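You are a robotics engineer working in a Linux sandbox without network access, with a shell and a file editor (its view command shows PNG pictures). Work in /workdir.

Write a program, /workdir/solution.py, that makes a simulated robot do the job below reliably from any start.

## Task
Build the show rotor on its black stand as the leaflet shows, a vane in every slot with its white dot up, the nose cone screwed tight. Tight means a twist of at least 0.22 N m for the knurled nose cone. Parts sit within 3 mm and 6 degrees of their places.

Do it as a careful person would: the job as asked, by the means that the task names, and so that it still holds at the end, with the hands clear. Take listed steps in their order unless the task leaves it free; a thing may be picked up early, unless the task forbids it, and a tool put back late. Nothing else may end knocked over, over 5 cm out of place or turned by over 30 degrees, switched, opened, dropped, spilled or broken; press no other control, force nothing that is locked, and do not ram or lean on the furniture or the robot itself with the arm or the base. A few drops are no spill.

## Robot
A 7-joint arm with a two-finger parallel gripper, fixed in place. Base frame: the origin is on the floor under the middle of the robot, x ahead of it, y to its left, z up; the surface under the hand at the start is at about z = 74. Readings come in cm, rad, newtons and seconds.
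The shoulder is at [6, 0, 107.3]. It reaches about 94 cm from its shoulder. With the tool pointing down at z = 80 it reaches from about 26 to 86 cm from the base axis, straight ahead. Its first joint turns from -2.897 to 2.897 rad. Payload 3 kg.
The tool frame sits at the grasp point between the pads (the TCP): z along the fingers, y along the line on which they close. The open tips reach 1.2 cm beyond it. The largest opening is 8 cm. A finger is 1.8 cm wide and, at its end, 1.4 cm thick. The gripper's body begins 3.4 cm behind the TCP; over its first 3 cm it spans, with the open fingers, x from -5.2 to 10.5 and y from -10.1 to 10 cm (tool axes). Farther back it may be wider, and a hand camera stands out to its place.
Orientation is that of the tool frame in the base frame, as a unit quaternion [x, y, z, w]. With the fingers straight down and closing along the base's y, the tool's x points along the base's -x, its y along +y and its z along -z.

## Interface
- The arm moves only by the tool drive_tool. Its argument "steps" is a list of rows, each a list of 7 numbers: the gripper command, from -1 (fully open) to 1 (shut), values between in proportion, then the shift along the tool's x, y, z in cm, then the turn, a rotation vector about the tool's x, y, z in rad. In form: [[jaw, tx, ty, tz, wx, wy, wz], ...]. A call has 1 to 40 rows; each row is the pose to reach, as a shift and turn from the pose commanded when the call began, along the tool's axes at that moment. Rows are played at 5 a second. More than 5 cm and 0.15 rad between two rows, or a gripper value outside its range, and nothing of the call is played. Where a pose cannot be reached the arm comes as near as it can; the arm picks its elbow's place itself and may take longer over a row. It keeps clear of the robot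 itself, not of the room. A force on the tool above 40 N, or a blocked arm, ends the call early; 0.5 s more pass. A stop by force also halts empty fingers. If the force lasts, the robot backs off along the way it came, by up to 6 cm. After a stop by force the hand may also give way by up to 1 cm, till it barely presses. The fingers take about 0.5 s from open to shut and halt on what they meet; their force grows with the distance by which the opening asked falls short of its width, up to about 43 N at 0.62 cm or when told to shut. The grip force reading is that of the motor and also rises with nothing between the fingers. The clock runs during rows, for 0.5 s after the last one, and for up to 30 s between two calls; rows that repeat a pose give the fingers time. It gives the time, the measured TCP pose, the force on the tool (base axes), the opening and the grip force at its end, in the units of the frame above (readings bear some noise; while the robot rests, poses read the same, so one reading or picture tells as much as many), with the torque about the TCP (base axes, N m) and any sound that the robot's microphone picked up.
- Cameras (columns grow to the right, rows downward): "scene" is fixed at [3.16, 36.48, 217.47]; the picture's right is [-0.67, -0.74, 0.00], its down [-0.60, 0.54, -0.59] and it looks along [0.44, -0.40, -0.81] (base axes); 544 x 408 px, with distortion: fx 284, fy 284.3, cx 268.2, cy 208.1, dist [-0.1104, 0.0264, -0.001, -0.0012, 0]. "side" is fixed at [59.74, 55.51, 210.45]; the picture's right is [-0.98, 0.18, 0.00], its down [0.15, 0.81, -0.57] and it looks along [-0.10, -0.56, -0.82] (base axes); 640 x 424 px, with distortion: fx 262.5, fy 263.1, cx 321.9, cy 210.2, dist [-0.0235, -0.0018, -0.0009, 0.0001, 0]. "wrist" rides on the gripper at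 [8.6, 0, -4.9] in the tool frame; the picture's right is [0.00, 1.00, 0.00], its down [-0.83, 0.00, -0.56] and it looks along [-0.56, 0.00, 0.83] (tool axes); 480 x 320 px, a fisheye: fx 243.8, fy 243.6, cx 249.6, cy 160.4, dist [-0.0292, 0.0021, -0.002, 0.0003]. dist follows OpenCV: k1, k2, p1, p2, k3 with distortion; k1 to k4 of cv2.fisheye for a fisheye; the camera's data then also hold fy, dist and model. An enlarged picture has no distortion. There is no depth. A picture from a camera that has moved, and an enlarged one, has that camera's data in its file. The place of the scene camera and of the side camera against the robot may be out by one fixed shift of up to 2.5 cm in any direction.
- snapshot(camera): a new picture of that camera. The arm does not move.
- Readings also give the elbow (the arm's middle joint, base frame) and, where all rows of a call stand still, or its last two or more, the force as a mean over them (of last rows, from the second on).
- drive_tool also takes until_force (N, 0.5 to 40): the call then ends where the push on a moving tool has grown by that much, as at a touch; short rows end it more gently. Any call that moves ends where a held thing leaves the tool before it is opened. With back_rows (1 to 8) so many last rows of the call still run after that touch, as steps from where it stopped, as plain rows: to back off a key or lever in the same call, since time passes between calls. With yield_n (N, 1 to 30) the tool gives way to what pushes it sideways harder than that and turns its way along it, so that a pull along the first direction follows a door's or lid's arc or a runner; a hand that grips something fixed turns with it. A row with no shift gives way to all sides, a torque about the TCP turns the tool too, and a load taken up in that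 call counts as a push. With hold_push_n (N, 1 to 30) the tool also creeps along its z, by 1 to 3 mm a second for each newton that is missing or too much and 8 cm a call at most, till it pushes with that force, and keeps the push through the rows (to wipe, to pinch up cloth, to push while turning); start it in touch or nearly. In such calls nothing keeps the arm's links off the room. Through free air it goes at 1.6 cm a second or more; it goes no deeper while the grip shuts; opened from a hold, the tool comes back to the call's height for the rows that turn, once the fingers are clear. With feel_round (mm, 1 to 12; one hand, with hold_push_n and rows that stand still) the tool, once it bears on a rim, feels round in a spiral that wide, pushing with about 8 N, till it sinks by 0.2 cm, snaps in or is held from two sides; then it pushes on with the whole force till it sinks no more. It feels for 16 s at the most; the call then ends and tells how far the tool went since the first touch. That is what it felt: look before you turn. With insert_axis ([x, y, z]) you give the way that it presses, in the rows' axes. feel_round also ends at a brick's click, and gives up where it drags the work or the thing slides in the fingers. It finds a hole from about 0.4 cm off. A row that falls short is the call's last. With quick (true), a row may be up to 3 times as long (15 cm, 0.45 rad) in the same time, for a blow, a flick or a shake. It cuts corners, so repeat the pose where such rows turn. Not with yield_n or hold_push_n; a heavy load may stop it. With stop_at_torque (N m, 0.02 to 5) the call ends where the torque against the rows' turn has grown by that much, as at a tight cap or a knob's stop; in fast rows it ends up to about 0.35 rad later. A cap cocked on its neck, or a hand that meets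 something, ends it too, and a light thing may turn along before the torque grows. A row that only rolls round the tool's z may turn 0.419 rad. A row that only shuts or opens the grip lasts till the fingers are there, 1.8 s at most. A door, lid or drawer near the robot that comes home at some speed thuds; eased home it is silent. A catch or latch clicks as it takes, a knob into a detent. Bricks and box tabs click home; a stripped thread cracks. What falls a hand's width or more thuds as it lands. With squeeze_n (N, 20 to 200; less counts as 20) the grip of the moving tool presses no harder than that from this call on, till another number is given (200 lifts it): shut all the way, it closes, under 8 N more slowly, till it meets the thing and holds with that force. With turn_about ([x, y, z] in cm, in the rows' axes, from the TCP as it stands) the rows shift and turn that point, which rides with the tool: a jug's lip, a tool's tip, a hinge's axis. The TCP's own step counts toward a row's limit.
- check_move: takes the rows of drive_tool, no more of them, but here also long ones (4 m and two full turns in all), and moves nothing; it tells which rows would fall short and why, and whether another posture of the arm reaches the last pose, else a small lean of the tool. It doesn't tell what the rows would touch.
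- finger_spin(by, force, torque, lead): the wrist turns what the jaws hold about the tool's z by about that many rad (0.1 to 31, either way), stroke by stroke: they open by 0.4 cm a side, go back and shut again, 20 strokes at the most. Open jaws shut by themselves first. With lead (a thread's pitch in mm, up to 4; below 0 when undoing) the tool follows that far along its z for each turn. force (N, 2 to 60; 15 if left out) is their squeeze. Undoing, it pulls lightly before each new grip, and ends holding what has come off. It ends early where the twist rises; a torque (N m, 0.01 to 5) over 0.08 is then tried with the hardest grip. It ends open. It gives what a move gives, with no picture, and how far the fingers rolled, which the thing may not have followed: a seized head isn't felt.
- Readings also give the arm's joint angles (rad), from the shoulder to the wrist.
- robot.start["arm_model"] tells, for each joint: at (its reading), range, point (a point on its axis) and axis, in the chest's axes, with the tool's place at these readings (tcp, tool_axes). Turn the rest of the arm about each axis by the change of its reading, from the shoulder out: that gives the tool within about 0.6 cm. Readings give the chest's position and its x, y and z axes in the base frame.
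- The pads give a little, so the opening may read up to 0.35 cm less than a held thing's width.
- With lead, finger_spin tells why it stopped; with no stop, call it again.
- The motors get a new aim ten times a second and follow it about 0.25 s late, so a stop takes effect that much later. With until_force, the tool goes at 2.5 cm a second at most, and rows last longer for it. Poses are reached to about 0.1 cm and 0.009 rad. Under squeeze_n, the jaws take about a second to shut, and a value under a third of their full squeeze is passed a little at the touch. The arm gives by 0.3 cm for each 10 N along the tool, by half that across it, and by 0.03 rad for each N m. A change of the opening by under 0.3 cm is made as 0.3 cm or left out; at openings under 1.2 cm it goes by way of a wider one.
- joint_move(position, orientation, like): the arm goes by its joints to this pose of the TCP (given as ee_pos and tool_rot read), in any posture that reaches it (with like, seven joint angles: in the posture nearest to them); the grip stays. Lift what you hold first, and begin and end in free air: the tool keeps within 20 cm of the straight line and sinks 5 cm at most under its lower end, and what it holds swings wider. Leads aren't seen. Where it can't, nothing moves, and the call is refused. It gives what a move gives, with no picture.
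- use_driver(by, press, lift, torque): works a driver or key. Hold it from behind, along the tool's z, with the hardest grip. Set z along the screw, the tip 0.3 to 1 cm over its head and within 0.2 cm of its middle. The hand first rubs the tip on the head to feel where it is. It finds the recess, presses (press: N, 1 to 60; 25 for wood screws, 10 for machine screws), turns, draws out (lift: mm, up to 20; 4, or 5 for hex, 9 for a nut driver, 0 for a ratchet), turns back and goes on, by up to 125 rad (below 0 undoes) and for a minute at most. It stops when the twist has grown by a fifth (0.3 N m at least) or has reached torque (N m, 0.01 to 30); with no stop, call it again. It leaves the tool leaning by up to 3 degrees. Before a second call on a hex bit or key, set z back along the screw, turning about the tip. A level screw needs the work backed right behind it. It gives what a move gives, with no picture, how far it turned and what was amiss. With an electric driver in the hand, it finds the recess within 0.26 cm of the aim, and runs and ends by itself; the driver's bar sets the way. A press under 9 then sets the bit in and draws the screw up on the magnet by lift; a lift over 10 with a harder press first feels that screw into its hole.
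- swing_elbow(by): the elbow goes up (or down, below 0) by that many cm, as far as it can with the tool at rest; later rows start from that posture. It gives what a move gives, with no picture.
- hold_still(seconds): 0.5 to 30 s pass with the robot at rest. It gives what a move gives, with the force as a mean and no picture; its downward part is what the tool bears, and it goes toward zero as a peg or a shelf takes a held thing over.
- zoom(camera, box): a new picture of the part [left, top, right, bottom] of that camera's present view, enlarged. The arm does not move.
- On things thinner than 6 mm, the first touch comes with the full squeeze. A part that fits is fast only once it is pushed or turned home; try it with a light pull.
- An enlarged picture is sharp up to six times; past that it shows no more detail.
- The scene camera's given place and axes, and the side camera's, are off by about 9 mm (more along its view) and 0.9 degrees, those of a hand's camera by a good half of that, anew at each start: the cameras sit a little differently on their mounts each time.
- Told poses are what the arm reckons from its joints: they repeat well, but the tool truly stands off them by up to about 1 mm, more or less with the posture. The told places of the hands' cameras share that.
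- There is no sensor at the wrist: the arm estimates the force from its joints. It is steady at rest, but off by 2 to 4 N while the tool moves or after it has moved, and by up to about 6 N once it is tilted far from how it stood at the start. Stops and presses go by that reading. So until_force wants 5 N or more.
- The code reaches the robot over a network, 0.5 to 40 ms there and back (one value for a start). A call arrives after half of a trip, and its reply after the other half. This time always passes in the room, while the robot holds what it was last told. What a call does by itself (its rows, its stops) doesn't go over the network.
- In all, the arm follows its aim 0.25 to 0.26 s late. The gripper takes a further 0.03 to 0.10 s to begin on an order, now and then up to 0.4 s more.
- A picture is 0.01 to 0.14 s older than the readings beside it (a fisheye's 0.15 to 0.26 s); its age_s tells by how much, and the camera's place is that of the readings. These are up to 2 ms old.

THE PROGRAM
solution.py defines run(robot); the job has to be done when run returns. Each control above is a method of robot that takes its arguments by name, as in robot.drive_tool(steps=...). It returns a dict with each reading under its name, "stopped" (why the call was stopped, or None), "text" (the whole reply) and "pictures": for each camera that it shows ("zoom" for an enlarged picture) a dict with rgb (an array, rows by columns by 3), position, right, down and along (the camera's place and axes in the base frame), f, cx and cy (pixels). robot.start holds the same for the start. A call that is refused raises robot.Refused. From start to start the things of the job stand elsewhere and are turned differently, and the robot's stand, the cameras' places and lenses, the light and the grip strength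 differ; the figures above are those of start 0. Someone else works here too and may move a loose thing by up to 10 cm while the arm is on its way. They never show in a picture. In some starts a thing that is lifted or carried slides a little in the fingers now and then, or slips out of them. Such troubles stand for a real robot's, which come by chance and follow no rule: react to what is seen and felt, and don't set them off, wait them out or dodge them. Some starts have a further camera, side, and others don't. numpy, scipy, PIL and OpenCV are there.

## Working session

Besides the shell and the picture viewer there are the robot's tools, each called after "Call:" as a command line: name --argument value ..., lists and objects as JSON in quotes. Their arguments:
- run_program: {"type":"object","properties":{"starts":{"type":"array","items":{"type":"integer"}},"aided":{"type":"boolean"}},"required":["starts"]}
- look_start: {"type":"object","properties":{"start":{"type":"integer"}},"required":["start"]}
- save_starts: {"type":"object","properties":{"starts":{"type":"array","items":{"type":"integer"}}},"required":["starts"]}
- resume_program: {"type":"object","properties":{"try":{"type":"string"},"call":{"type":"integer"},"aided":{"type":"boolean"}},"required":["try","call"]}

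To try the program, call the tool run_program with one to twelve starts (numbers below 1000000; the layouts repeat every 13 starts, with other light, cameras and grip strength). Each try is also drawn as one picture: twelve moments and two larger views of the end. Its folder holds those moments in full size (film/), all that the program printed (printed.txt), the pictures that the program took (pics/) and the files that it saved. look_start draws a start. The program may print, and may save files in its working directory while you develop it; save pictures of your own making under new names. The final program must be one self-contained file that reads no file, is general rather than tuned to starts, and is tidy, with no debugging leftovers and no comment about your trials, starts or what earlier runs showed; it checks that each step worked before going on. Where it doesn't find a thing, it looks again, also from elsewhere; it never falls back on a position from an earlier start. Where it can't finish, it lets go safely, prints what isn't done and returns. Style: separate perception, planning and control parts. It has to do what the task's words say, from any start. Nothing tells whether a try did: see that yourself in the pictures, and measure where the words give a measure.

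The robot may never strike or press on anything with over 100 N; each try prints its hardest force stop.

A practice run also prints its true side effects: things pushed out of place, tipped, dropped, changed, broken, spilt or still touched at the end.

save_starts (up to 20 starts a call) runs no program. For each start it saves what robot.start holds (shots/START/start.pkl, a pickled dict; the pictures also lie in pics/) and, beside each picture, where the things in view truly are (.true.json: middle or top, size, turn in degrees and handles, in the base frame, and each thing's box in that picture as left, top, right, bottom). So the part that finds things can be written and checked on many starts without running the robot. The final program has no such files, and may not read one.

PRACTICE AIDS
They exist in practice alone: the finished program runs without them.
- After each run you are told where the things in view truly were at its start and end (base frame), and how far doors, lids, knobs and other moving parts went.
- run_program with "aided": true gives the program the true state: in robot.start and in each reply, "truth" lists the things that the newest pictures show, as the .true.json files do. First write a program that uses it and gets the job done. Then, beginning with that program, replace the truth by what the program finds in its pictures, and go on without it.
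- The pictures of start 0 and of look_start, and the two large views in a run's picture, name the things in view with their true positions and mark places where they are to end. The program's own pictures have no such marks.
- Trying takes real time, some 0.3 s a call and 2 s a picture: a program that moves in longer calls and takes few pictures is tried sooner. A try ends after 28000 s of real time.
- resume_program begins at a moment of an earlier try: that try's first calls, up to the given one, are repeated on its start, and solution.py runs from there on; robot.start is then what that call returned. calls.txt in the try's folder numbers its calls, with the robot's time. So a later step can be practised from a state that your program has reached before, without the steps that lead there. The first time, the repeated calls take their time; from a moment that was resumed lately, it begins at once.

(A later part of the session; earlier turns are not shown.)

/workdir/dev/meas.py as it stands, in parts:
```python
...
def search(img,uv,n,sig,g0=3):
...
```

View /workdir/v.png

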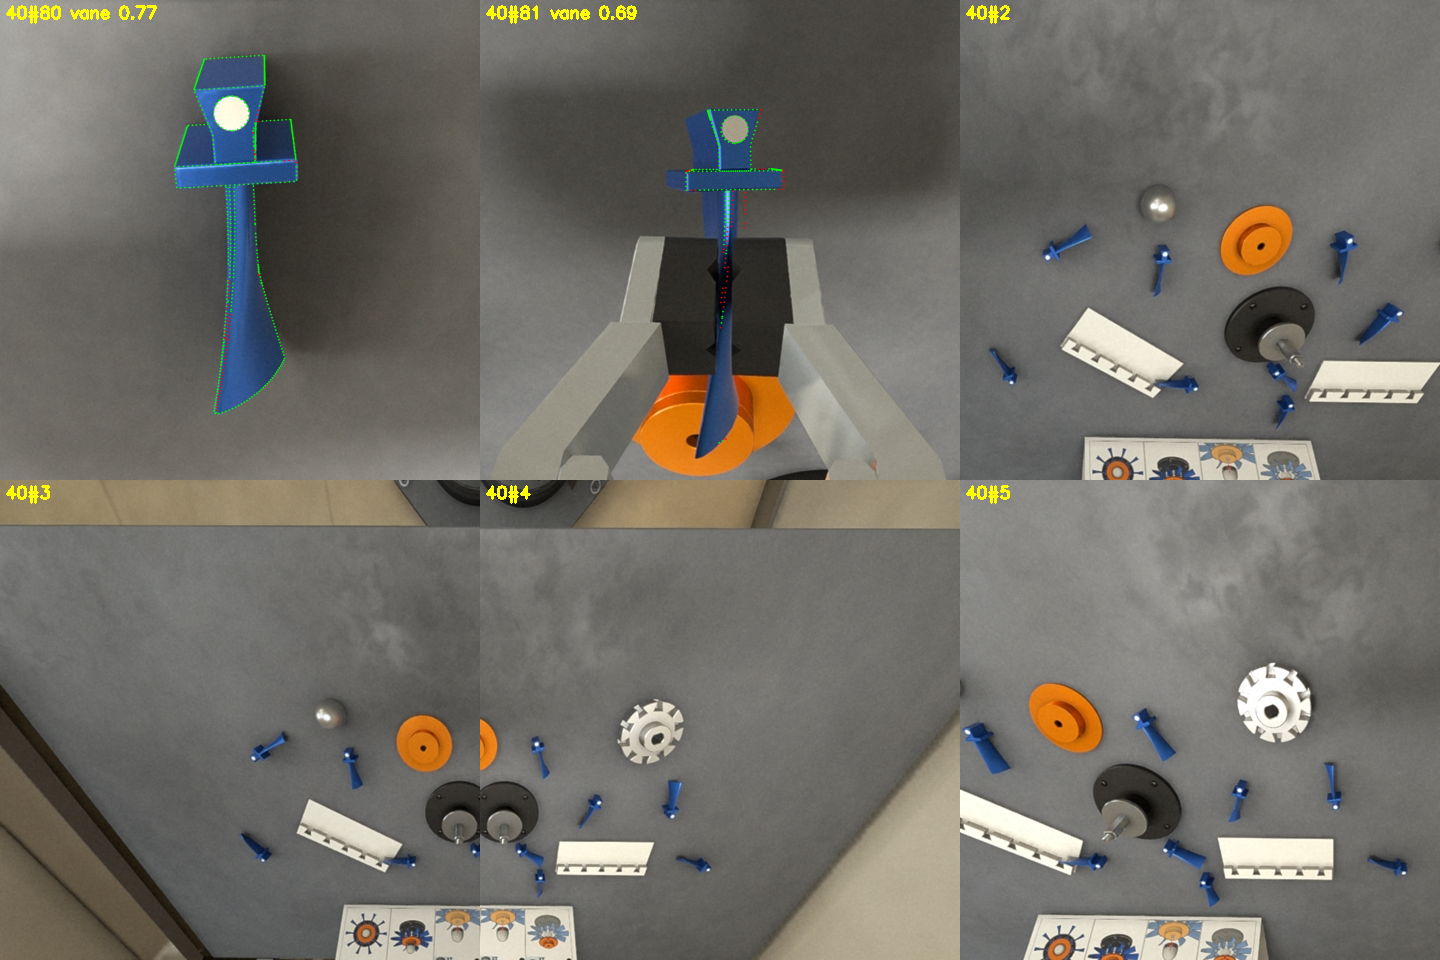

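```bash
cd /workdir && python3 - <<'EOF'
import glob,re
for f in sorted(glob.glob('runs/0[0-9][0-9]_start*/dev.txt')):
    if int(f[5:8]) not in (14,15,21,34): continue
    L=open(f).read().split('\n'); shape=None; last=None
    for i,l in enumerate(L):
        m=re.search(r'inspect (\w+) True',l)
        if m and not (i and 'inspect' in L[i-1]): shape=m[1]; last=None
        m=re.search(r'\[(\d+)\]\s+#(\d+) grip (\S+) (\S+) (\S+) (\S+) (\S+) (\S+) w (\S+) .* z (\S+)',l)
        if m:
            g=[float(x) for x in m.groups()[2:]]
            if shape=='vane' and g[6]<1 and (g[2]>2.25 or g[6]<0.36) and (last is None or abs(g[2]-last[2])>0.15):
                nxt=next((x for x in L[i+1:i+8] if '!!' in x or 'MOUNTED' in x or 'inspect' in x),'')
                print(f[5:-8],m[1],'#'+m[2],g,'->',re.sub(r'\s+',' ',nxt)[:75])
            last=g
        if '!!' in l and ('left the tool' in l or 'hold no' in l or 'not in the fingers' in l): print('   ',f[5:-8],shape,re.sub(r'the arm did not arrive|the held thing','',l)[:90],'last',last and (last[2],last[6],last[7]))
EOF
cat > solution.py <<'EOF'
def run(robot):
    print(robot.start['text'])
    for k in range(3):
        r=robot.hold_still(seconds=.5); print(r['text'])
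    for cam in ('wrist','scene'):
        r=robot.snapshot(camera=cam); print([(t['name'],t['centre']) for t in r.get('truth',[]) if 'vane' in t['name'] and t['centre'][0]<40 and t['centre'][1]<40])
EOF
```

```text
    014_start1 vane [318] !! #61 the vane is not in the fingers as it should be <mount lower check_grip> 0.00> last (1.53, 0.4, 7.85)
    014_start1 vane [367] !! #70 the vane is not in the fingers as it should be <mount lower check_grip> 0.00> last (1.47, 0.4, 7.92)
    014_start1 vane [387] !! #76  (stopped in row 3:  left the tool; the commanded pose is now the measured on last (1.42, 0.43, 6.23)
014_start10 87 #14 [2.94, -0.1, 2.39, -6.7, -8.9, 179.2, 0.37, 7.48] -> [105] #15 inspect vane True 61.97 56.63 73.89 0.1 1.0 161.0 sup 0.63>0.65(1
014_start11 210 #41 [3.19, -0.01, 2.29, -8.0, -18.1, -175.3, 0.42, 7.21] -> [213] !! #41 the arm did not arrive (None) <set_down travel move> 0.31>0.49
    014_start11 vane [328] !! #68 the vane is not in the fingers as it should be <mount lower check_grip> 0.21> last (1.52, 0.42, 5.79)
014_start11 404 #85 [3.4, 0.09, 2.38, -0.3, 29.5, -177.5, 0.42, 7.42] -> [406] !! #85 the arm did not arrive (the force on the tool passed its limit
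014_start11 407 #86 [3.85, -0.29, 3.09, -15.7, 33.0, 167.8, 0.4, 7.17] -> [409] !! #86 the arm did not arrive (the held thing left the tool; the comm
    014_start11 vane [409] !! #86  ( left the tool; the commanded pose is now the measured one) <free_hand set_ last (3.09, 0.4, 7.17)
014_start11 571 #123 [2.59, -0.09, 2.47, 5.9, -33.3, 178.6, 0.4, 5.41] -> [583] #124 inspect vane True 39.67 28.15 74.03 0.7 1.4 39.2 sup 0.72
    014_start12 vane [208] !! #30 the vane is not in the fingers as it should be <mount lower check_grip> 0.00> last (1.47, 0.41, 7.89)
    014_start12 vane [210] !! #31 the vane is not in the fingers as it should be <persist free_hand check_grip> last (1.47, 0.41, 7.89)
014_start2 164 #25 [3.36, -0.18, 2.48, -11.7, -21.5, -178.2, 0.36, 7.18] -> [178] #28 MOUNTED 2 -0.04 -0.01 0.12 0.2 5.7 -0.1 sup 0.75
014_start2 334 #62 [3.11, -0.09, 2.34, -7.8, -14.2, 179.9, 0.39, 7.53] -> [345] #65 MOUNTED 8 0.01 0.10 0.19 0.6 5.3 -0.1 sup 0.80
    014_start3 vane [130] !! #19 the vane is not in the fingers as it should be <make_room pick check_grip> 0. last None
    014_start3 vane [132] !! #20 the vane is not in the fingers as it should be <persist free_hand check_grip> last None
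014_start4 180 #29 [3.64, -0.37, 2.59, -17.2, -21.0, -177.8, 0.37, 7.07] -> [199] #30 inspect disc True 49.84 55.22 74.08 -0.2 -0.1 -8.3 sup 0.79>0.79(
    014_start5 vane [84] !! #15  ( left the tool; the commanded pose is now the measured one) <make_room set_d last (1.38, 0.44, 7.17)
    014_start5 vane [222] !! #36  ( left the tool; the commanded pose is now the measured one) <lower line_up  last (1.64, 0.42, 7.08)
    014_start5 vane [281] !! #44  ( left the tool; the commanded pose is now the measured one) <fetch set_down last (1.23, 6.38, 7.94)
014_start5 389 #62 [2.97, -0.12, 2.4, -6.7, -7.5, 179.1, 0.4, 7.37] -> [402] #65 MOUNTED 5 -0.09 0.03 0.22 0.6 6.2 0.2 sup 0.81
    014_start5 vane [448] !! #72  ( left the tool; the commanded pose is now the measured one) <lower line_up  last (1.61, 0.42, 7.05)
    014_start5 vane [483] !! #78  (stopped in row 5:  left the tool; the commanded pose is now the measured on last None
014_start5 620 #108 [2.7, -0.09, 2.28, -6.1, 3.6, 177.7, 0.4, 7.13] -> [632] !! #112 the vane has turned in the fingers <mount lower line_up> 0.36
014_start6 223 #48 [4.36, -0.37, 2.46, -17.4, -19.8, -178.5, 0.39, 7.14] -> [233] #51 MOUNTED 4 -0.04 0.01 0.12 0.3 6.3 0.2 sup 0.76
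    014_start6 vane [254] !! #55 the vane is not in the fingers as it should be <mount lower check_grip> 0.00> last (1.47, 0.42, 7.82)
    014_start6 vane [256] !! #56 the vane is not in the fingers as it should be <persist free_hand check_grip> last (1.47, 0.42, 7.82)
    014_start7 vane [234] !! #42  ( left the tool; the commanded pose is now the measured one) <lower line_up  last (1.99, 0.42, 7.18)
    014_start7 vane [345] !! #62  (stopped in row 5:  left the tool; the commanded pose is now the measured on last None
    014_start7 vane [548] !! #89  (stopped in row 3:  left the tool; the commanded pose is now the measured on last (1.2, 6.36, 7.87)
014_start7 583 #96 [1.85, -1.98, 1.55, 1.3, 38.6, -76.9, 0.32, 7.34] -> [602] #97 inspect vane True 38.55 -18.20 74.15 0.8 1.5 -8.7 sup 0.70
    014_start8 vane [128] !! #22 the vane is not in the fingers as it should be <mount lower check_grip> 0.00> last (1.47, 0.41, 7.91)
    014_start8 vane [130] !! #23 the vane is not in the fingers as it should be <persist free_hand check_grip> last (1.47, 0.41, 7.91)
    014_start8 vane [169] !! #29  ( left the tool; the commanded pose is now the measured one) <lower line_up  last (1.6, 0.44, 7.1)
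014_start8 548 #104 [2.57, -0.09, 2.35, -4.7, 3.7, 177.5, 0.37, 7.69] -> 
014_start8 553 #106 [2.56, -0.09, 2.36, -4.7, 4.0, 177.6, 0.37, 9.49] -> [565] #111 MOUNTED 11 -0.07 0.02 0.12 1.1 5.8 -0.3 sup 0.71
    015_start14 disc [92] !! #15  (stopped in row 5:  left the tool) <pick withdraw expect> 0.80>0.83(6) last None
015_start14 337 #80 [3.42, -0.13, 2.45, -13.3, -34.5, -174.8, 0.39, 7.99] -> [350] #84 MOUNTED 8 -0.04 0.04 0.15 0.7 6.0 0.2 sup 0.82
015_start15 331 #69 [3.11, -0.15, 2.37, -9.8, -11.5, -179.6, 0.39, 7.59] -> [344] #73 MOUNTED 8 -0.07 -0.02 0.21 0.1 5.9 -0.1 sup 0.77
015_start16 203 #41 [3.95, -0.26, 2.46, -12.5, -28.5, -177.4, 0.37, 5.92] -> [208] !! #42 the vane has turned in the fingers <persist mount lower carry>
015_start16 208 #42 [4.68, -0.47, 2.78, -23.9, -46.7, -169.8, 0.35, 8.17] -> [208] !! #42 the vane has turned in the fingers <persist mount lower carry>
015_start17 88 #16 [3.68, -0.29, 2.46, -14.8, -21.1, -178.2, 0.39, 7.14] -> [104] #18 inspect disc True 49.69 55.57 73.95 0.3 -0.2 -7.9 sup 0.74>0.74(6
015_start17 137 #25 [3.35, -0.22, 2.49, -12.2, -22.0, -177.9, 0.36, 7.05] -> [148] #29 MOUNTED 2 -0.07 0.02 0.16 0.4 6.0 0.4 sup 0.72
    015_start17 vane [452] !! #91  ( left the tool) <carry travel swing expect> 0.63 last (1.57, 0.42, 7.19)
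    015_start18 disc [94] !! #16  (stopped in row 5:  left the tool) <pick withdraw expect> 0.73>0.74(6) last None
    015_start18 disc [128] !! #22  ( left the tool) <carry travel swing expect> 0.72 last (3.63, 3.78, 6.97)
    015_start18 vane [309] !! #63  ( left the tool) <carry travel swing expect> 0.69 last (1.65, 0.43, 7.22)
    015_start18 vane [406] !! #76  (stopped in row 5:  left the tool) <pick withdraw expect> 0.70 last None
    015_start18 vane [527] !! #100  ( left the tool) <carry travel swing expect> 0.70 last (1.65, 0.43, 7.1)
015_start19 178 #40 [4.25, -0.26, 2.49, -15.6, -15.6, 179.4, 0.41, 7.48] -> [193] #45 MOUNTED 5 -0.09 -0.04 0.08 -0.4 6.1 0.0 sup 0.70
015_start20 237 #58 [2.74, -0.09, 2.46, -6.5, -4.7, 178.7, 0.4, 3.75] -> [246] #60 MOUNTED 4 NO sup 0.19>0.19(13)
    015_start20 vane [272] !! #65 the fingers hold no vane <pick check_grip> 0.81 last None
015_start20 536 #132 [3.79, -0.3, 3.47, -12.4, -44.1, -173.9, 0.37, 3.65] -> [554] #135 inspect vane True 38.60 -17.15 74.03 0.2 1.7 -21.5 sup 0.76
015_start20 541 #133 [3.64, -0.19, 3.99, -3.0, -43.2, 179.6, 0.31, 3.65] -> [554] #135 inspect vane True 38.60 -17.15 74.03 0.2 1.7 -21.5 sup 0.76
015_start20 639 #155 [3.27, -0.13, 1.91, 0.4, -44.8, 176.5, 0.34, 5.21] -> [661] #158 inspect vane True 40.59 -15.95 73.89 0.3 1.6 -82.2 sup 0.81
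015_start20 648 #156 [3.88, -0.21, 3.06, -1.8, -44.0, 177.9, 0.34, 2.9] -> [661] #158 inspect vane True 40.59 -15.95 73.89 0.3 1.6 -82.2 sup 0.81
    015_start20 plate [696] !! #166  ( left the tool) <carry travel swing expect> 0.75 last (1.95, 4.65, 7.05)
015_start22 114 #19 [3.55, -0.16, 2.39, -10.3, -8.5, 179.3, 0.4, 7.44] -> [126] #21 inspect disc True 52.03 21.96 73.96 0.2 -0.2 11.5 sup 0.81>0.81(6
015_start23 107 #25 [2.86, -0.03, 2.34, -6.2, -9.1, -178.3, 0.4, 7.32] -> [125] #27 inspect vane True 62.23 56.61 74.16 -0.2 1.3 160.9 sup 0.70
    015_start23 disc [155] !! #30  (stopped in row 5:  left the tool) <pick withdraw expect> 0.73>0.75(6) last None
    015_start23 vane [488] !! #103  ( left the tool) <carry travel swing expect> 0.71 last (1.58, 0.42, 7.13)
    015_start23 vane [592] !! #125 the vane is not in the fingers as it should be <pick check_grip> 0.24>0.39(2 last None
    015_start23 vane [595] !! #126 the vane is not in the fingers as it should be <take_stock free_hand check_g last None
    015_start23 vane [602] !! #127 the vane is not in the fingers as it should be <set_down check_grip> 0.12>0. last None
    015_start23 vane [794] !! #161  (stopped in row 4:  left the tool) <pick withdraw expect> 0.76 last None
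    015_start23 vane [828] !! #168  ( left the tool) <set_down travel swing expect> 0.74 last (1.16, 6.36, 8.07)
    015_start23 plate [913] !! #187  (stopped in row 5:  left the tool) <pick withdraw expect> 0.77 last None
    015_start23 cone [967] !! #199  (stopped in row 4:  left the tool) <pick withdraw expect> 0.62>0.64(18) last None
015_start24 196 #43 [3.91, -0.15, 3.55, -1.7, -49.0, 178.0, 0.31, 3.53] -> [208] #45 inspect vane True 40.39 28.60 74.13 0.6 1.4 41.7 sup 0.71
015_start24 288 #64 [4.04, -0.18, 2.62, -0.9, -50.2, 176.9, 0.22, 3.89] -> [305] #66 inspect vane True 40.30 28.03 74.16 0.6 1.4 43.3 sup 0.68>0.71(2)
015_start24 438 #94 [3.72, -0.45, 2.43, 1.3, -49.8, 172.7, 0.31, 4.51] -> [455] #96 inspect vane True 40.22 28.02 74.16 0.6 1.2 38.8 sup 0.71
    015_start25 vane [145] !! #23  (stopped in row 5:  left the tool) <pick withdraw expect> 0.78 last None
    015_start25 vane [355] !! #66  ( left the tool) <carry travel swing expect> 0.72 last (1.6, 0.41, 7.04)
    015_start25 vane [390] !! #73 the vane is not in the fingers as it should be <pick check_grip> 0.09>0.38(24 last None
    015_start25 vane [393] !! #74 the vane is not in the fingers as it should be <take_stock free_hand check_gr last None
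    015_start25 vane [406] !! #76 the vane is not in the fingers as it should be <set_down check_grip> 0.44>0.4 last (1.0, 1.56, 4.89)
015_start25 475 #91 [3.01, -0.17, 2.48, -9.3, -11.2, -179.8, 0.39, 6.97] -> [492] #95 MOUNTED 6 -0.03 0.01 0.21 0.2 5.1 0.6 sup 0.78
015_start25 484 #92 [2.99, -0.21, 2.66, -9.4, -10.5, 179.9, 0.37, 9.78] -> [492] #95 MOUNTED 6 -0.03 0.01 0.21 0.2 5.1 0.6 sup 0.78
    015_start25 vane [533] !! #104  ( left the tool) <carry travel swing expect> 0.69 last (1.65, 0.44, 7.04)
015_start25 567 #111 [4.35, -0.33, 2.37, -16.4, -22.4, -177.9, 0.39, 7.03] -> [584] #115 MOUNTED 8 -0.02 0.01 0.10 0.2 5.3 -0.3 sup 0.74
021_start26 50 #13 [4.14, -0.29, 2.39, -14.6, -17.8, -179.6, 0.4, 7.46] -> [66] #15 inspect vane True 67.51 12.26 73.86 0.7 1.7 -145.2 sup 0.76
021_start26 98 #20 [3.63, -0.21, 2.33, -13.2, -21.1, -177.6, 0.43, 7.23] -> [111] #22 inspect disc True 53.02 42.89 73.89 -0.2 -0.1 79.7 sup 0.79>0.82(
021_start27 213 #47 [2.98, -0.19, 2.56, -9.1, -17.9, -178.8, 0.37, 8.86] -> [223] #51 MOUNTED 4 yes sup 0.68
    021_start27 vane [273] !! #64  ( left the tool) <carry travel swing expect> 0.66 last (1.66, 0.42, 7.07)
021_start27 348 #76 [4.56, -0.38, 2.44, -19.1, -21.8, -176.1, 0.41, 7.39] -> [363] #78 inspect vane True 30.09 41.92 74.14 0.0 1.1 97.9 sup 0.73
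021_start28 52 #13 [3.03, -0.08, 2.45, -9.3, -11.2, -179.9, 0.38, 6.95] -> [66] #15 inspect vane True 53.46 26.42 74.20 1.2 1.3 -4.9 sup 0.69
021_start28 74 #16 [3.83, -0.21, 2.59, -13.2, -21.1, -179.0, 0.38, 7.47] -> [87] #18 inspect vane True 51.67 8.51 74.15 1.5 1.3 -33.5 sup 0.72
    021_start29 disc [74] !! #15  (stopped in row 4:  left the tool) <pick withdraw expect> 0.75>0.78(6) last None
021_start30 73 #16 [4.17, -0.32, 2.72, -14.2, -11.4, 178.4, 0.41, 7.62] -> [92] #18 inspect disc True 49.89 55.38 73.85 -0.0 -0.1 -8.0 sup 0.82>0.82(6
021_start30 82 #17 [4.1, -0.38, 2.88, -14.9, -9.8, 177.4, 0.36, 3.93] -> [92] #18 inspect disc True 49.89 55.38 73.85 -0.0 -0.1 -8.0 sup 0.82>0.82(6
021_start30 272 #62 [4.41, -0.49, 3.08, -16.9, -22.2, 179.8, 0.34, 6.97] -> [284] #67 MOUNTED 7 yes sup 0.77
    021_start31 disc [87] !! #17  (stopped in row 5:  left the tool) <pick withdraw expect> 0.76>0.78(6) last None
021_start31 162 #35 [3.19, -0.22, 2.27, -11.3, -20.5, -177.6, 0.36, 5.96] -> [176] #39 MOUNTED 2 yes sup 0.71
    021_start31 vane [356] !! #83  ( left the tool) <carry travel swing expect> 0.73 last (1.54, 0.41, 7.29)
    021_start31 vane [442] !! #99  ( left the tool) <set_down travel swing expect> 0.74 last (1.09, 6.34, 8.17)
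    021_start31 vane [497] !! #111 the fingers hold no vane <pick check_grip> 0.53>0.70(4) last None
    021_start31 vane [624] !! #139  ( left the tool) <carry travel swing expect> 0.75 last (1.83, 0.39, 7.33)
    021_start31 vane [678] !! #151  ( left the tool) <set_down travel swing expect> 0.75 last (1.31, 6.3, 8.04)
034_start32 193 #42 [3.77, -0.28, 2.49, -14.8, -22.2, -177.5, 0.39, 7.07] -> [205] #46 MOUNTED 4 yes sup 0.72
    034_start33 vane [439] !! #104  ( left the tool) <carry travel swing expect> 0.70 last (1.54, 0.42, 7.17)
034_start34 54 #13 [3.11, -0.1, 2.36, -6.4, -3.2, 178.7, 0.39, 6.88] -> [69] #15 inspect vane True 64.72 19.37 73.98 0.9 1.2 -59.8 sup 0.81
034_start36 59 #13 [2.93, -0.03, 2.45, -7.6, -8.7, 178.9, 0.37, 7.47] -> [75] #15 inspect vane True 42.02 54.07 74.18 0.8 1.4 -35.6 sup 0.80
    034_start36 vane [273] !! #61  ( left the tool) <set_down travel swing expect> 0.41>0.75(2) last (1.11, 6.32, 8.07)
    034_start36 vane [331] !! #73  ( left the tool) <carry travel swing expect> 0.51>0.74(2) last (1.6, 0.41, 7.11)
034_start38 106 #24 [2.9, -0.11, 2.4, -6.9, -8.7, 179.3, 0.39, 7.37] -> [126] #26 inspect vane True 62.90 39.34 73.91 -0.3 1.3 -131.3 sup 0.82
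034_start38 112 #25 [2.87, -0.18, 2.65, -8.4, -7.6, 179.0, 0.35, 3.83] -> [126] #26 inspect vane True 62.90 39.34 73.91 -0.3 1.3 -131.3 sup 0.82
034_start38 353 #76 [2.97, -0.17, 2.54, -9.0, -10.2, 179.7, 0.37, 6.99] -> [364] #80 MOUNTED 7 yes sup 0.77
    034_start38 vane [400] !! #88  ( left the tool) <carry travel swing expect> 0.78 last (2.19, 0.39, 7.2)
    034_start38 plate [541] !! #121  ( left the tool) <carry travel swing expect> 0.83 last (1.81, 4.71, 7.09)
034_start39 54 #13 [4.24, -0.32, 2.42, -17.3, -20.6, -177.7, 0.42, 7.2] -> [72] #15 inspect vane True 67.49 12.38 73.88 0.0 1.5 -145.4 sup 0.74
034_start39 106 #20 [3.67, -0.21, 2.46, -11.5, -19.1, -179.0, 0.42, 7.31] -> [121] #22 inspect disc True 52.92 42.70 73.85 -0.2 0.1 79.4 sup 0.80>0.82(6
    034_start40 disc [102] !! #19  ( left the tool) <carry travel swing expect> 0.74 last (3.64, 3.8, 6.95)
034_start40 374 #81 [3.76, -0.24, 3.41, -1.9, -44.2, -180.0, 0.28, 3.73] -> [377] !! #81 the arm did not arrive (the held thing left the tool) <set_dow
    034_start40 vane [377] !! #81  ( left the tool) <set_down travel swing expect> 0.22>0.69(8) last (3.41, 0.28, 3.73)
    034_start40 vane [468] !! #105  ( left the tool) <carry travel swing expect> 0.72 last (1.63, 0.44, 7.08)
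    034_start40 vane [674] !! #150  ( left the tool) <carry travel swing expect> 0.81 last (1.68, 0.44, 7.23)
034_start41 302 #64 [2.99, -0.09, 2.34, -7.3, -11.8, 179.6, 0.39, 7.84] -> [322] #69 MOUNTED 8 yes sup 0.78
```

Call:
resume_program --try "034_start40" --call 242 --aided true

```text
start 40: the program ran to its end; ended at 380 s after 5 calls; force stops 0; side effects: br vane8 on the floor; picture: runs/035_start40/film.png
truly, at the start (base frame, cm): slotted rotor disc middle [24.7, 50.1, 76.1], turned -26.0 degrees; locking plate middle [45.9, 32.2, 75.0], turned -12.0 degrees; rotor vane middle [39.2, 55.2, 75.2], turned 27.0 degrees; rotor vane middle [38.9, 41.5, 75.2], turned 67.0 degrees; rotor vane middle [56.7, 62.1, 75.2], turned 50.0 degrees; rotor vane middle [27.4, 62.9, 75.2], turned -124.0 degrees; rotor vane middle [31.0, 79.1, 75.2], turned -60.0 degrees; rotor vane middle [66.3, 43.9, 75.4], turned -47.0 degrees; rotor vane middle [63.3, 15.1, 75.2], turned 166.0 degrees; rotor vane middle [84.0, 21.8, 75.2], turned -105.0 degrees; rotor vane middle [53.1, 54.7, 75.2], turned 99.0 degrees; rotor vane middle [56.9, 26.5, 75.2], turned 48.0 degrees; knurled nose cone middle [52.1, 19.5, 76.1], turned -31.0 degrees
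truly, at the end (base frame, cm): slotted rotor disc middle [50.6, 44.9, 81.1], turned -44.0 degrees; locking plate middle [45.9, 32.2, 75.0], turned -12.0 degrees; rotor vane middle [44.0, 45.9, 80.3], turned 172.0 degrees; rotor vane middle [51.7, 38.4, 80.3], turned -80.0 degrees; rotor vane middle [44.7, 41.8, 80.3], turned -152.0 degrees; rotor vane middle [27.4, 62.9, 75.2], turned -124.0 degrees; rotor vane middle [31.0, 79.1, 75.2], turned -60.0 degrees; rotor vane middle [45.9, 49.5, 80.3], turned 136.0 degrees; rotor vane middle [63.3, 15.1, 75.2], turned 166.0 degrees; rotor vane middle [84.0, 21.8, 75.2], turned -105.0 degrees; rotor vane middle [34.9, 22.0, 0.9], turned 24.0 degrees; rotor vane middle [47.6, 39.0, 80.3], turned -116.0 degrees; knurled nose cone middle [52.1, 19.5, 76.1], turned -31.0 degrees; vane holder middle [69.3, 33.9, 74.7], turned -76.0 degrees
t: 376.7
ee_pos: [33.9, 23.76, 86.92]
tool_rot: [-0.344, 0.934, -0.036, -0.095]
force: [-1.1, -0.5, -1.0]
torque: [0.01, -0.09, -0.29]
width: 0.0
gripper_force: 21.6
joint angles: [0.689, -0.035, 0.017, 2.697, -0.002, 0.686, 0.002]
elbow: [11.38, 4.61, 139.21]
chest position: [-0.01, -0.01, 107.29]
chest axes: [[1.0, 0.0, 0.0], [0.0, 1.0, 0.0], [0.0, 0.0, 1.0]]
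stopped: the held thing left the tool; the commanded pose is now the measured one
t: 377.7
ee_pos: [33.9, 23.76, 86.91]
tool_rot: [-0.344, 0.934, -0.036, -0.095]
force: [-1.1, -0.5, -1.0]
mean force: [-1.11, -0.46, -1.02]
torque: [0.03, -0.09, -0.29]
width: 0.0
gripper_force: 20.9
joint angles: [0.689, -0.035, 0.017, 2.695, -0.002, 0.686, 0.002]
elbow: [11.38, 4.61, 139.21]
chest position: [-0.01, -0.01, 107.29]
chest axes: [[1.0, 0.0, 0.0], [0.0, 1.0, 0.0], [0.0, 0.0, 1.0]]
heard: thud
t: 378.7
ee_pos: [33.9, 23.76, 86.91]
tool_rot: [-0.344, 0.934, -0.036, -0.095]
force: [-1.2, -0.5, -1.1]
mean force: [-1.13, -0.45, -1.01]
torque: [0.03, -0.09, -0.29]
width: 0.0
gripper_force: 21.3
joint angles: [0.689, -0.035, 0.017, 2.695, -0.002, 0.686, 0.002]
elbow: [11.38, 4.61, 139.21]
chest position: [-0.01, -0.01, 107.29]
chest axes: [[1.0, 0.0, 0.0], [0.0, 1.0, 0.0], [0.0, 0.0, 1.0]]
t: 379.7
ee_pos: [33.9, 23.76, 86.91]
tool_rot: [-0.344, 0.934, -0.036, -0.095]
force: [-1.2, -0.4, -1.0]
mean force: [-1.17, -0.44, -1.02]
torque: [0.02, -0.09, -0.3]
width: 0.0
gripper_force: 21.7
joint angles: [0.689, -0.035, 0.017, 2.695, -0.002, 0.686, 0.002]
elbow: [11.38, 4.61, 139.21]
chest position: [-0.01, -0.01, 107.29]
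chest axes: [[1.0, 0.0, 0.0], [0.0, 1.0, 0.0], [0.0, 0.0, 1.0]]
[('rotor vane', [34.9, 22.0, 0.9])]
[('rotor vane', [34.9, 22.0, 0.9])]
```

```bash
cd /workdir && ls && cat build.sh && wc -l src/*.py && cat src/p7_job.py
```

```text
build.sh
dev
lib.py
pics
runs
shots
solution.py
src
src_bak_0600
src_bak_1000
src_bak_1215
src_bak_1430
src_bak_1440
start0
v.png
v2.png
#!/bin/sh
# build.sh [dev tail ...] : solution.py = src/p*.py + tails ; lib.py = the same without tails
cd /workdir && cat src/p*.py > lib.py && cat lib.py "$@" > solution.py
   122 src/p1_geometry.py
   201 src/p2_shapes.py
   272 src/p3_vision.py
   563 src/p4_finding.py
   486 src/p5_planning.py
    94 src/p6_control.py
   491 src/p7_job.py
  2229 total
# ======================================================================================================
# The job
# ======================================================================================================


NAMES = {DISC: "disc", VANE: "vane", PLATE: "locking plate", CONE: "nose cone"}
TIGHT = 0.26                            # N m, with a margin for the noise of the reading
THREAD_LEAD, THREAD_ANGLE = 1.25, 34.0  # mm a turn; rad from the first touch to the seat
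KNURL_GRIP = 1.4                        # height of the tool's point over the cone's bottom

# Places from which the table is overlooked (distance from the shoulder, height, shifts to the side), and
# directions from which the rotor is searched (turn, pitch).
SURVEYS = [(44, 46, (-30, 0, 30)), (32, 40, (-42, -14, 14, 42)), (56, 38, (-36, -12, 12, 36))]
ROUND_THE_ROTOR = [(0, 0.5), (2.1, -0.2), (1.1, -0.3), (0, -0.3), (-1.1, -0.3), (-2.1, -0.2)]


class Job:
    """The steps of the build. `held` is the thing in the fingers and `grip` its pose in the tool frame."""

    def __init__(self, robot):
        self.arm, self.kinematics = Arm(robot), Kinematics(robot.start)
        self.lens, self.scene = Lens(robot.start["pictures"]["wrist"]), Scene()
        self.held, self.grip = None, None
        self.tried_grasps, self.tight = [], False

    @property
    def missing(self):
        return ORDER[max(len(self.scene.rotor) - 1, 0):]

    def bearing(self, point):
        return heading(point - self.kinematics.shoulder)

    def space(self, without=None):
        return Space(self.scene.besides(without), self.scene.table)

    # ---- Moving and looking

    def travel(self, goal, joints=None):
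        """Goes through free air to a pose, after backing out of any tight place."""
        arm, space = self.arm, self.space(self.held)
        boxes = padded_hand(arm.width, moved(self.grip, self.held.shape.cloud) if self.held else None)
        if joints is None:
            (joints,), (cost,) = self.kinematics.postures(goal[None])
            if np.isinf(cost) or space.room([goal], boxes) < 1.5:
                raise Setback("a viewpoint is out of reach")
        for _ in range(3):
            if space.room([arm.tool, shift(2 * Z) @ arm.tool, shift(4 * Z) @ arm.tool], boxes, 0.5) < 0.3:
                ways = [shift(np.outer([1, 2, 3], back)) @ arm.aim for back in (Z, -arm.aim[:3, 2])]
                arm.withdraw(max(ways, key=lambda way: space.room(way, boxes, 0.2))[-1])
        route = plan_route(self.kinematics, space, arm.joints, joints, boxes)
        if route is None:
            raise Setback("there is no free way")
        for posture in route[:-1]:
            self.swing(posture)
        self.swing(joints, goal)

    def swing(self, joints, goal=None, halvings=2):
        """Goes to a posture, in shorter legs if the robot refuses."""
        if goal is None:
            goal = self.kinematics.forward(joints[None])[0][0]
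        try:
            self.arm.expect(self.arm.swing(goal, joints))
        except self.arm.robot.Refused as refusal:
            if not halvings:
                raise Setback(f"a move was refused ({refusal})") from refusal
            self.swing((self.arm.joints + joints) / 2, None, halvings - 1)
            self.swing(joints, goal, halvings - 1)

    def picture(self, box):
        return View(self.arm.enlarge(box), self.lens, self.arm.tool[:3, 3], self.arm.width)

    def look(self, target, radius):
        return self.picture(self.lens.box(self.arm.tool, target, radius))

    def overview(self, bearing, aside, out=44, height=46):
        """Wide pictures from high above."""
        place = point_of(upright(self.scene.on_table(self.kinematics.shoulder), bearing), (out, aside, height))
        self.travel(shift(place) @ fingers_down(bearing + np.pi, -0.05))
        lefts = [(aside < 0) * 105 + 90] if abs(aside) > 20 else [50, 235]
        return [self.picture([left, 0, left + 215, 215]) for left in lefts]

    def find_stand(self):
        ahead = self.bearing(self.arm.tool[:3, 3])
        for bearing in ahead + np.array([0, 0.9, -0.9, 1.7, -1.7]):
            views = self.overview(bearing, 0)
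            centre = self.scene.on_table(self.kinematics.shoulder + 55 * level(bearing))
            stand, support = self.scene.find_round(STAND, views, centre, 50)
            if support > 0.4:
                self.scene.rotor = [stand]
                return
        raise Setback("the stand was not found")

    def look_round(self, out, height, asides):
        views = []
        for aside in asides:
            with suppress(Setback):
                views += self.overview(self.bearing(self.scene.stand.middle), aside, out, height)
        if not views:
            raise Setback("the table cannot be overlooked")
        return views

    def calibrate(self):
        """Measures the stand, the table's height and the camera's pose on the tool, from several sides."""
        stand, views = self.scene.stand, []
        target, inward = point_of(stand.pose, 4 * Z), self.bearing(stand.middle) + np.pi
        for turn, pitch, distance, aside in [(0, 0.0, 26, 0.45), (0, 0.5, 22, -0.45), (-1.5, 0.5, 30, 0.4),
                                             (-1.5, 0.1, 22, -0.1), (1.3, 0.4, 22, 0.1), (1.3, 0.0, 28, -0.4)]:
            with suppress(Setback):
                self.travel(viewpoint(self.lens, target, distance, inward + turn, pitch, aside))
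                views.append(self.look(target, 7))
        if len(views) < 4:
            raise Setback("the stand cannot be seen from enough sides")
        stand.pose, support = calibrate(self.lens, views, stand.pose)
        if support < 0.55:
            raise Setback("the stand's pose is unclear")
        self.scene.table = stand.pose[2, 3]

    def get_bearings(self):
        self.scene = Scene()
        self.find_stand()
        views = self.look_round(*SURVEYS[0])
        self.lens.balance(views)
        self.scene.find_furniture(views)
        self.calibrate()
        self.survey(views)

    def survey(self, views=(), close_views=(), first=0):
        """Finds the furniture and the loose parts, from further places while some parts are not seen."""
        scene, views, before = self.scene, list(views), self.scene.loose
        for k in range(len(SURVEYS)):
            if k or not views:
                views += self.look_round(*SURVEYS[(first + k) % len(SURVEYS)])
            if not k:
                scene.find_furniture(views)
            if scene.find_parts(views, self.missing, close_views, before):
                break

    # ---- Taking and leaving parts

    def inspect(self, thing):
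        """Measures a loose thing, and those close to it, from where the hand is."""
        if not self.scene.inspect(thing, self.look(thing.middle, thing.shape.radius + 0.8)):
            self.scene.lose(thing)
            raise Setback(f"the {NAMES[thing.shape]} is not where it was")
        for other in self.scene.near(thing, 5):
            if other in self.scene.loose and not other.measured and self.lens.covers(self.arm.tool, other.middle):
                self.scene.inspect(other, self.look(other.middle, other.shape.radius + 0.8))

    def plan_grasp(self, thing, seats=None, like=None):
        plan = partial(plan_grasp, self.kinematics, self.space(thing), thing, seats, self.tried_grasps, like)
        return plan() or plan(grasps=any_grasps)

    def approach(self, thing, seats):
        """Brings the open hand over a loose thing; gives the grasp that suits it as seen from there."""
        plan = self.plan_grasp(thing, seats)
        for _ in range(4):
            if plan is None:
                raise Setback(f"there is no way to take the {NAMES[thing.shape]}")
            self.arm.jaws(plan.width)
            self.travel(plan.hover, plan.joints)
            self.inspect(thing)
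            plan = self.plan_grasp(thing, seats, self.arm.tool)
            if plan and self.within_a_line(plan):
                return plan
        raise Setback(f"the {NAMES[thing.shape]}'s pose is unclear")

    def within_a_line(self, plan):
        """Whether the arm can go on to a plan's pose without a new swing."""
        distance, angle = apart(plan.hover, self.arm.tool)
        there = distance < 0.5 and angle < 0.05
        return there or (angle < 0.45 and self.kinematics.follow([plan.tool], self.arm.joints)[1])

    def ease_to(self, goal, force):
        """Goes straight to a pose, slowly at the end, or until something is met; tells how far short it stopped."""
        distance = apart(goal, self.arm.aim)[0]
        last_steps = between(goal, self.arm.aim, np.array([0.6, 0.35, 0.15, 0]) / max(distance, 0.6))
        self.arm.line(*last_steps, step=0.6, until_force=force)
        return apart(goal, self.arm.tool)[0]

    def descend(self, plan):
        """Goes from above a grasp down to it, with open jaws."""
        arm = self.arm
        if abs(plan.width - arm.width) > 0.3:
            arm.jaws(plan.width)
        arm.reach(plan.hover, plan.tool @ shift(-(HOVER if any(plan.aside) else 3) * Z))
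        if self.ease_to(plan.tool, 9) > 0.3:
            arm.withdraw(plan.hover)
            raise Setback("the fingers met something")
        if arm.reply["stopped"]:
            arm.withdraw(shift(0.12 * Z) @ arm.aim)

    def pick(self, thing, seats=None):
        """Takes a thing and measures how it lies in the fingers."""
        arm, plan = self.arm, self.approach(thing, seats)
        self.tried_grasps.append(plan.tool)
        self.descend(plan)
        arm.jaws(0)
        grip = inverse(arm.tool) @ thing.pose
        self.held, self.grip = thing, squared(thing.shape, grip)
        if thing in self.scene.rotor:
            self.scene.rotor.remove(thing)
            self.scene.loose.append(thing)
        if any(plan.aside):
            raised = shift(SKIM * Z) @ arm.aim
            arm.expect(arm.line(raised, shift(plan.aside) @ raised, step=0.5, until_force=12))
        arm.withdraw(shift(HOVER * Z) @ arm.aim)
        self.check_grip([self.grip, grip])

    def check_grip(self, guesses=None, radius=None):
        """Measures the held part afresh; gives the view."""
        shape = self.held.shape
        if not self.arm.gripping:
            raise Setback(f"the fingers hold no {NAMES[shape]}")
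        view = self.look(point_of(self.arm.tool @ self.grip, shape.middle), radius or shape.radius + 0.5)
        self.held.pose = view.tool @ self.grip
        found = measure_held(shape, view, view.tool @ np.array(guesses or [self.grip]), self.scene.near(self.held, 6))
        if found is None:
            raise Setback(f"the {NAMES[shape]} is not in the fingers as it should be")
        self.held.pose, self.grip = found, inverse(view.tool) @ found
        return view

    def let_go(self, way):
        """Opens the jaws and leaves by a way that is given from the tool's pose."""
        arm = self.arm
        self.held.pose = arm.tool @ self.grip
        arm.jaws(released(arm.width))
        self.held = None
        arm.withdraw(*(arm.aim @ way))

    def set_down(self):
        """Puts the held part on a free spot."""
        thing, space = self.held, self.space(self.held)
        spot = free_spot(self.kinematics, self.scene, space)
        for _ in range(2):
            planned = self.grip
            plan = plan_rest(self.kinematics, space, thing.shape, self.grip, spot, self.arm.width)
            if plan is None:
                raise Setback(f"there is no way to set the {NAMES[thing.shape]} down")
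            self.travel(plan.hover, plan.joints)
            with suppress(Setback):
                self.check_grip()
            if not self.has_slid(planned):
                break
        self.ease_to(shift(0.02 * Z) @ plan.tool, 7)
        self.let_go(inverse(plan.tool) @ plan.way_back)
        thing.pose, thing.set_aside = plan.outcome, True

    def has_slid(self, grip):
        """Whether the held part now lies clearly otherwise in the fingers."""
        middle = shift(self.held.shape.middle)
        distance, angle = apart(grip @ middle, self.grip @ middle)
        return distance > 0.3 or angle > 0.1

    @cache
    def hemmed_in(self, thing):
        """Whether the growing rotor would keep the hand from a loose part."""
        scene = self.scene
        if thing.shape is DISC or scene.from_stand(thing) > 20:
            return False
        space = Space(finished(scene.rotor) + scene.furniture, scene.table)
        return scene.at_rotor(thing) or not at_ease(plan_grasp(self.kinematics, space, thing), thing)

    def make_room(self):
        """Moves the loose parts out of the way that could not be taken later."""
        while things := [thing for thing in self.scene.loose[::-1] if not thing.set_aside and self.hemmed_in(thing)]:
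            self.pick(self.choose(things))
            self.set_down()

    def choose(self, things):
        """The first of these things that can be taken, or else what is in their way: a loose thing, or at worst a
        mounted vane that hangs over one, or the plate that locks that vane."""
        scene, first = self.scene, things[0]
        neighbours = [other for thing in things for other in scene.near(thing, 10, scene.loose) if not other.set_aside]
        if first.measured and scene.at_rotor(first):
            free = scene.rotor[2:] if PLATE in self.missing else scene.rotor[-1:]
            neighbours += sorted(free, key=lambda part: gap_between(part.middle, first.middle))[:3]
        for thing in dict.fromkeys(things + neighbours):
            if self.plan_grasp(thing):
                return thing
        scene.lose(first)
        raise Setback("no part can be taken")

    # ---- Mounting

    def fetch(self, shape, seats):
        """Takes a part of this shape, by way of the table if need be, and plans how it goes on a seat."""
        things = sorted((thing for thing in self.scene.loose if thing.shape is shape), key=self.scene.from_stand)
        if not things:
            raise Setback(f"the {NAMES[shape]} was not found")
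        for _ in range(6):
            thing = self.choose(things)
            self.pick(thing, seats if thing.shape is shape else None)
            if thing.shape is shape:
                things = [thing]
                if self.plan_seat(seats):
                    return
            self.set_down()
        raise Setback(f"the {NAMES[shape]} cannot be taken the right way")

    def plan_seat(self, seats):
        shape = self.held.shape
        return fit_to_mount(shape, self.grip) and plan_seat(self.kinematics, self.space(self.held), shape, self.grip,
                                                           seats, self.arm.width)

    def carry(self, seats):
        """Carries the held part to above one of the seats; gives that seat."""
        for _ in range(3):
            planned, plan = self.grip, self.plan_seat(seats)
            if not plan:
                break
            self.travel(plan.hover, plan.joints)
            self.check_grip()
            if not self.has_slid(planned):
                return plan.tool @ planned
        raise Setback(f"the {NAMES[self.held.shape]} has turned in the fingers")

    def line_up(self, seat):
        """Brings the held part to just above a seat, by what the camera sees of it and of the rotor. Gives the
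        tool's pose for that, and the seat as seen."""
        arm, thing, rotor = self.arm, self.held, self.scene.rotor
        base, above = rotor[1 if thing.shape in (VANE, PLATE) else -1], shift(CLEAR[thing.shape] * Z)
        on_base, seen = inverse(base.pose) @ seat, base.pose
        goal = shift(0.4 * Z) @ above @ seat @ inverse(self.grip)
        for _ in range(5):
            arm.line(goal, step=1.0, until_force=10)
            view = self.check_grip(radius=5.0)
            seen = measure_mounted(base.shape, view, seen, [other for other in rotor if other is not base] + [thing])
            wanted = above @ seen @ on_base
            goal = wanted @ inverse(thing.pose) @ arm.aim
            gap = difference(wanted, thing.pose)
            if np.linalg.norm(gap[:2]) < 0.12 and abs(gap[2]) < 0.7 and np.linalg.norm(gap[3:]) < 0.03:
                return goal, seen @ on_base
            if not fit_to_mount(thing.shape, self.grip):
                break
            goal = shift(0.2 * Z) @ goal
        raise Setback(f"the {NAMES[thing.shape]} does not line up")

    def lower(self, seats):
        """Lowers the held part onto a seat; gives that seat. Further tries vary the distance from the camera, which
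        is what one picture tells least well."""
        arm, thing = self.arm, self.held
        for farther in (0, 0.08, -0.08):
            goal, seat = self.line_up(self.carry(seats))
            goal = shift(-farther * level(heading(goal[:3, 0]))) @ goal
            arm.line(goal, shift(-(CLEAR[thing.shape] + 0.1) * Z) @ goal, step=0.4, until_force=10)
            self.check_grip(radius=5.0)
            if thing.pose[2, 3] - seat[2, 3] < (1.05 if thing.shape is CONE else 0.25):
                return seat
            arm.withdraw(shift(2 * Z) @ goal, step=1.0)
            self.check_grip()
        raise Setback(f"the {NAMES[thing.shape]} does not go on")

    def twist_home(self):
        """One slow stroke with the hardest grip; tells whether the twist, less what the open hand reads, got
        to its mark."""
        arm, opening, twists = self.arm, self.arm.width, []
        start = arm.aim @ spin(Z, -np.clip(arm.joints[6] + 1.2 - self.kinematics.high[6], 0, 1.2))
        arm.withdraw(start)
        idle = np.mean(list(arm.twists(0.1, 9)))
        arm.withdraw(start)
        arm.jaws(0)
        for twist in arm.twists(0.05, 18):
            twists.append(twist - idle)
            tight = sum(twists[-4:]) / 4 > TIGHT
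            if tight:
                break
        arm.jaws(opening)
        return tight

    def tighten(self):
        """Runs the cone down its thread, with the fingers kept low on the knurl, until it is measured to be tight."""
        arm, to_go, seat = self.arm, THREAD_ANGLE, seats_on(self.scene.rotor[:-1])[0]
        for _ in range(8):
            rolled, stopped = arm.screw(np.clip(to_go, 2, 16), 1.2 * TIGHT, THREAD_LEAD)
            to_go = 0 if stopped else max(0, to_go - rolled)
            height = seat[2, 3] + KNURL_GRIP + 0.1 * THREAD_LEAD * to_go / (2 * np.pi)
            arm.line(shift((height - arm.tool[2, 3]) * Z) @ arm.aim, step=0.4, until_force=9)
            if not to_go and self.twist_home():
                arm.withdraw(shift(HOVER * Z) @ arm.aim)
                self.tight = self.seated(CONE, [seat], self.scene.rotor[:-1]) is not None
                break
        if not self.tight:
            raise Setback("the nose cone is not tight on its seat")

    def seated(self, shape, seats, others):
        """The part as it sits on one of the seats, seen from where the hand is; None if none sits there."""
        view = self.look(point_of(seats[0], shape.middle), shape.radius + 1.5)
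        return next(filter(None, (sits_on(seat, shape, view, others) for seat in seats)), None)

    def mount(self):
        """Mounts the next part."""
        scene, shape, seats = self.scene, self.missing[0], seats_on(self.scene.rotor)
        self.fetch(shape, seats)
        thing, seat = self.held, self.lower(seats)
        if shape is CONE:
            mounted, self.held = Thing(CONE, seat), None
        else:
            self.let_go(shift([-HOVER * Z]))
            mounted = self.seated(shape, [seat], scene.rotor)
        if mounted is None:
            raise Setback(f"the {NAMES[shape]} does not sit in its place")
        scene.loose.remove(thing)
        scene.rotor.append(mounted)
        self.tried_grasps = []

    def return_to_cone(self):
        """Brings the open jaws round the cone that already stands on the stud."""
        plan = self.plan_grasp(self.scene.rotor[-1], seats_on(self.scene.rotor[:-1]))
        if plan is None or plan.cost > DETOUR:
            raise Setback("there is no way to turn the nose cone")
        self.arm.jaws(plan.width)
        self.travel(plan.hover, plan.joints)
        self.descend(plan)

    # ---- The whole job

    def advance(self):
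        """Does the next step of the leaflet."""
        if self.missing:
            self.make_room()
            self.mount()
        else:
            self.return_to_cone()
        if not self.missing:
            self.tighten()

    def free_hand(self):
        """Sets down what is still in the fingers, and opens them."""
        if self.held:
            self.arm.jaws(0)
            if self.arm.gripping:
                with suppress(Setback):
                    self.check_grip()
                self.set_down()
            else:
                self.scene.loose.remove(self.held)
        self.held = None
        self.arm.jaws(max(self.arm.width, 2.0))

    def face_rotor(self, height, distance, turn, pitch):
        """Turns the camera on a point of the rotor's axis; gives that point."""
        target = point_of(self.scene.stand.pose, height * Z)
        self.travel(viewpoint(self.lens, target, distance, self.bearing(target) + np.pi + turn, pitch))
        return target

    def take_stock(self, attempt):
        """Finds out afresh whether the next part has come to sit on the rotor, and where the others are."""
        self.free_hand()
        rotor, turn, close_views = self.scene.rotor, (0, -0.4, 0.4)[(attempt - 1) % 3], []
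        self.face_rotor(8, 21, 3 * turn, 0.35)
        del rotor[len(ORDER):]
        shape, seat = self.missing[0], seats_on(rotor)[0]
        mounted = self.seated(shape, [seat, shift(0.6 * Z) @ seat] if shape is CONE else [seat], rotor)
        rotor += [mounted] if mounted else []
        if not self.missing:
            self.scene.loose = []
            return
        for side, pitch in ROUND_THE_ROTOR:
            with suppress(Setback):
                close_views.append(self.look(self.face_rotor(4, 33, side + turn, pitch), 14))
        self.survey(close_views=close_views, first=(attempt - 1) // 2)

    def persist(self, step, tries):
        """Does a step; after a setback it takes stock and tries again."""
        for attempt in range(tries):
            try:
                if attempt and step != self.get_bearings:
                    self.take_stock(attempt)
                return step()
            except (Setback, self.arm.robot.Refused) as setback:
                print(f"Setback: {setback}.")
        raise Setback("the same step failed again and again")

    def build(self):
        self.persist(self.get_bearings, 3)
        while not self.tight:
            self.persist(self.advance, 14)


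def run(robot):
    job = Job(robot)
    try:
        job.build()
        print("The rotor is built and its nose cone is tight.")
    except Setback as setback:
        left = [f"mounting the {NAMES[shape]}" for shape in job.missing] + ["tightening the nose cone"]
        print(f"Gave up: {setback}. Not done: {', '.join(left)}.")
    finally:
        with suppress(Setback):
            job.free_hand()
            job.arm.withdraw(shift(8 * Z) @ job.arm.aim)
```

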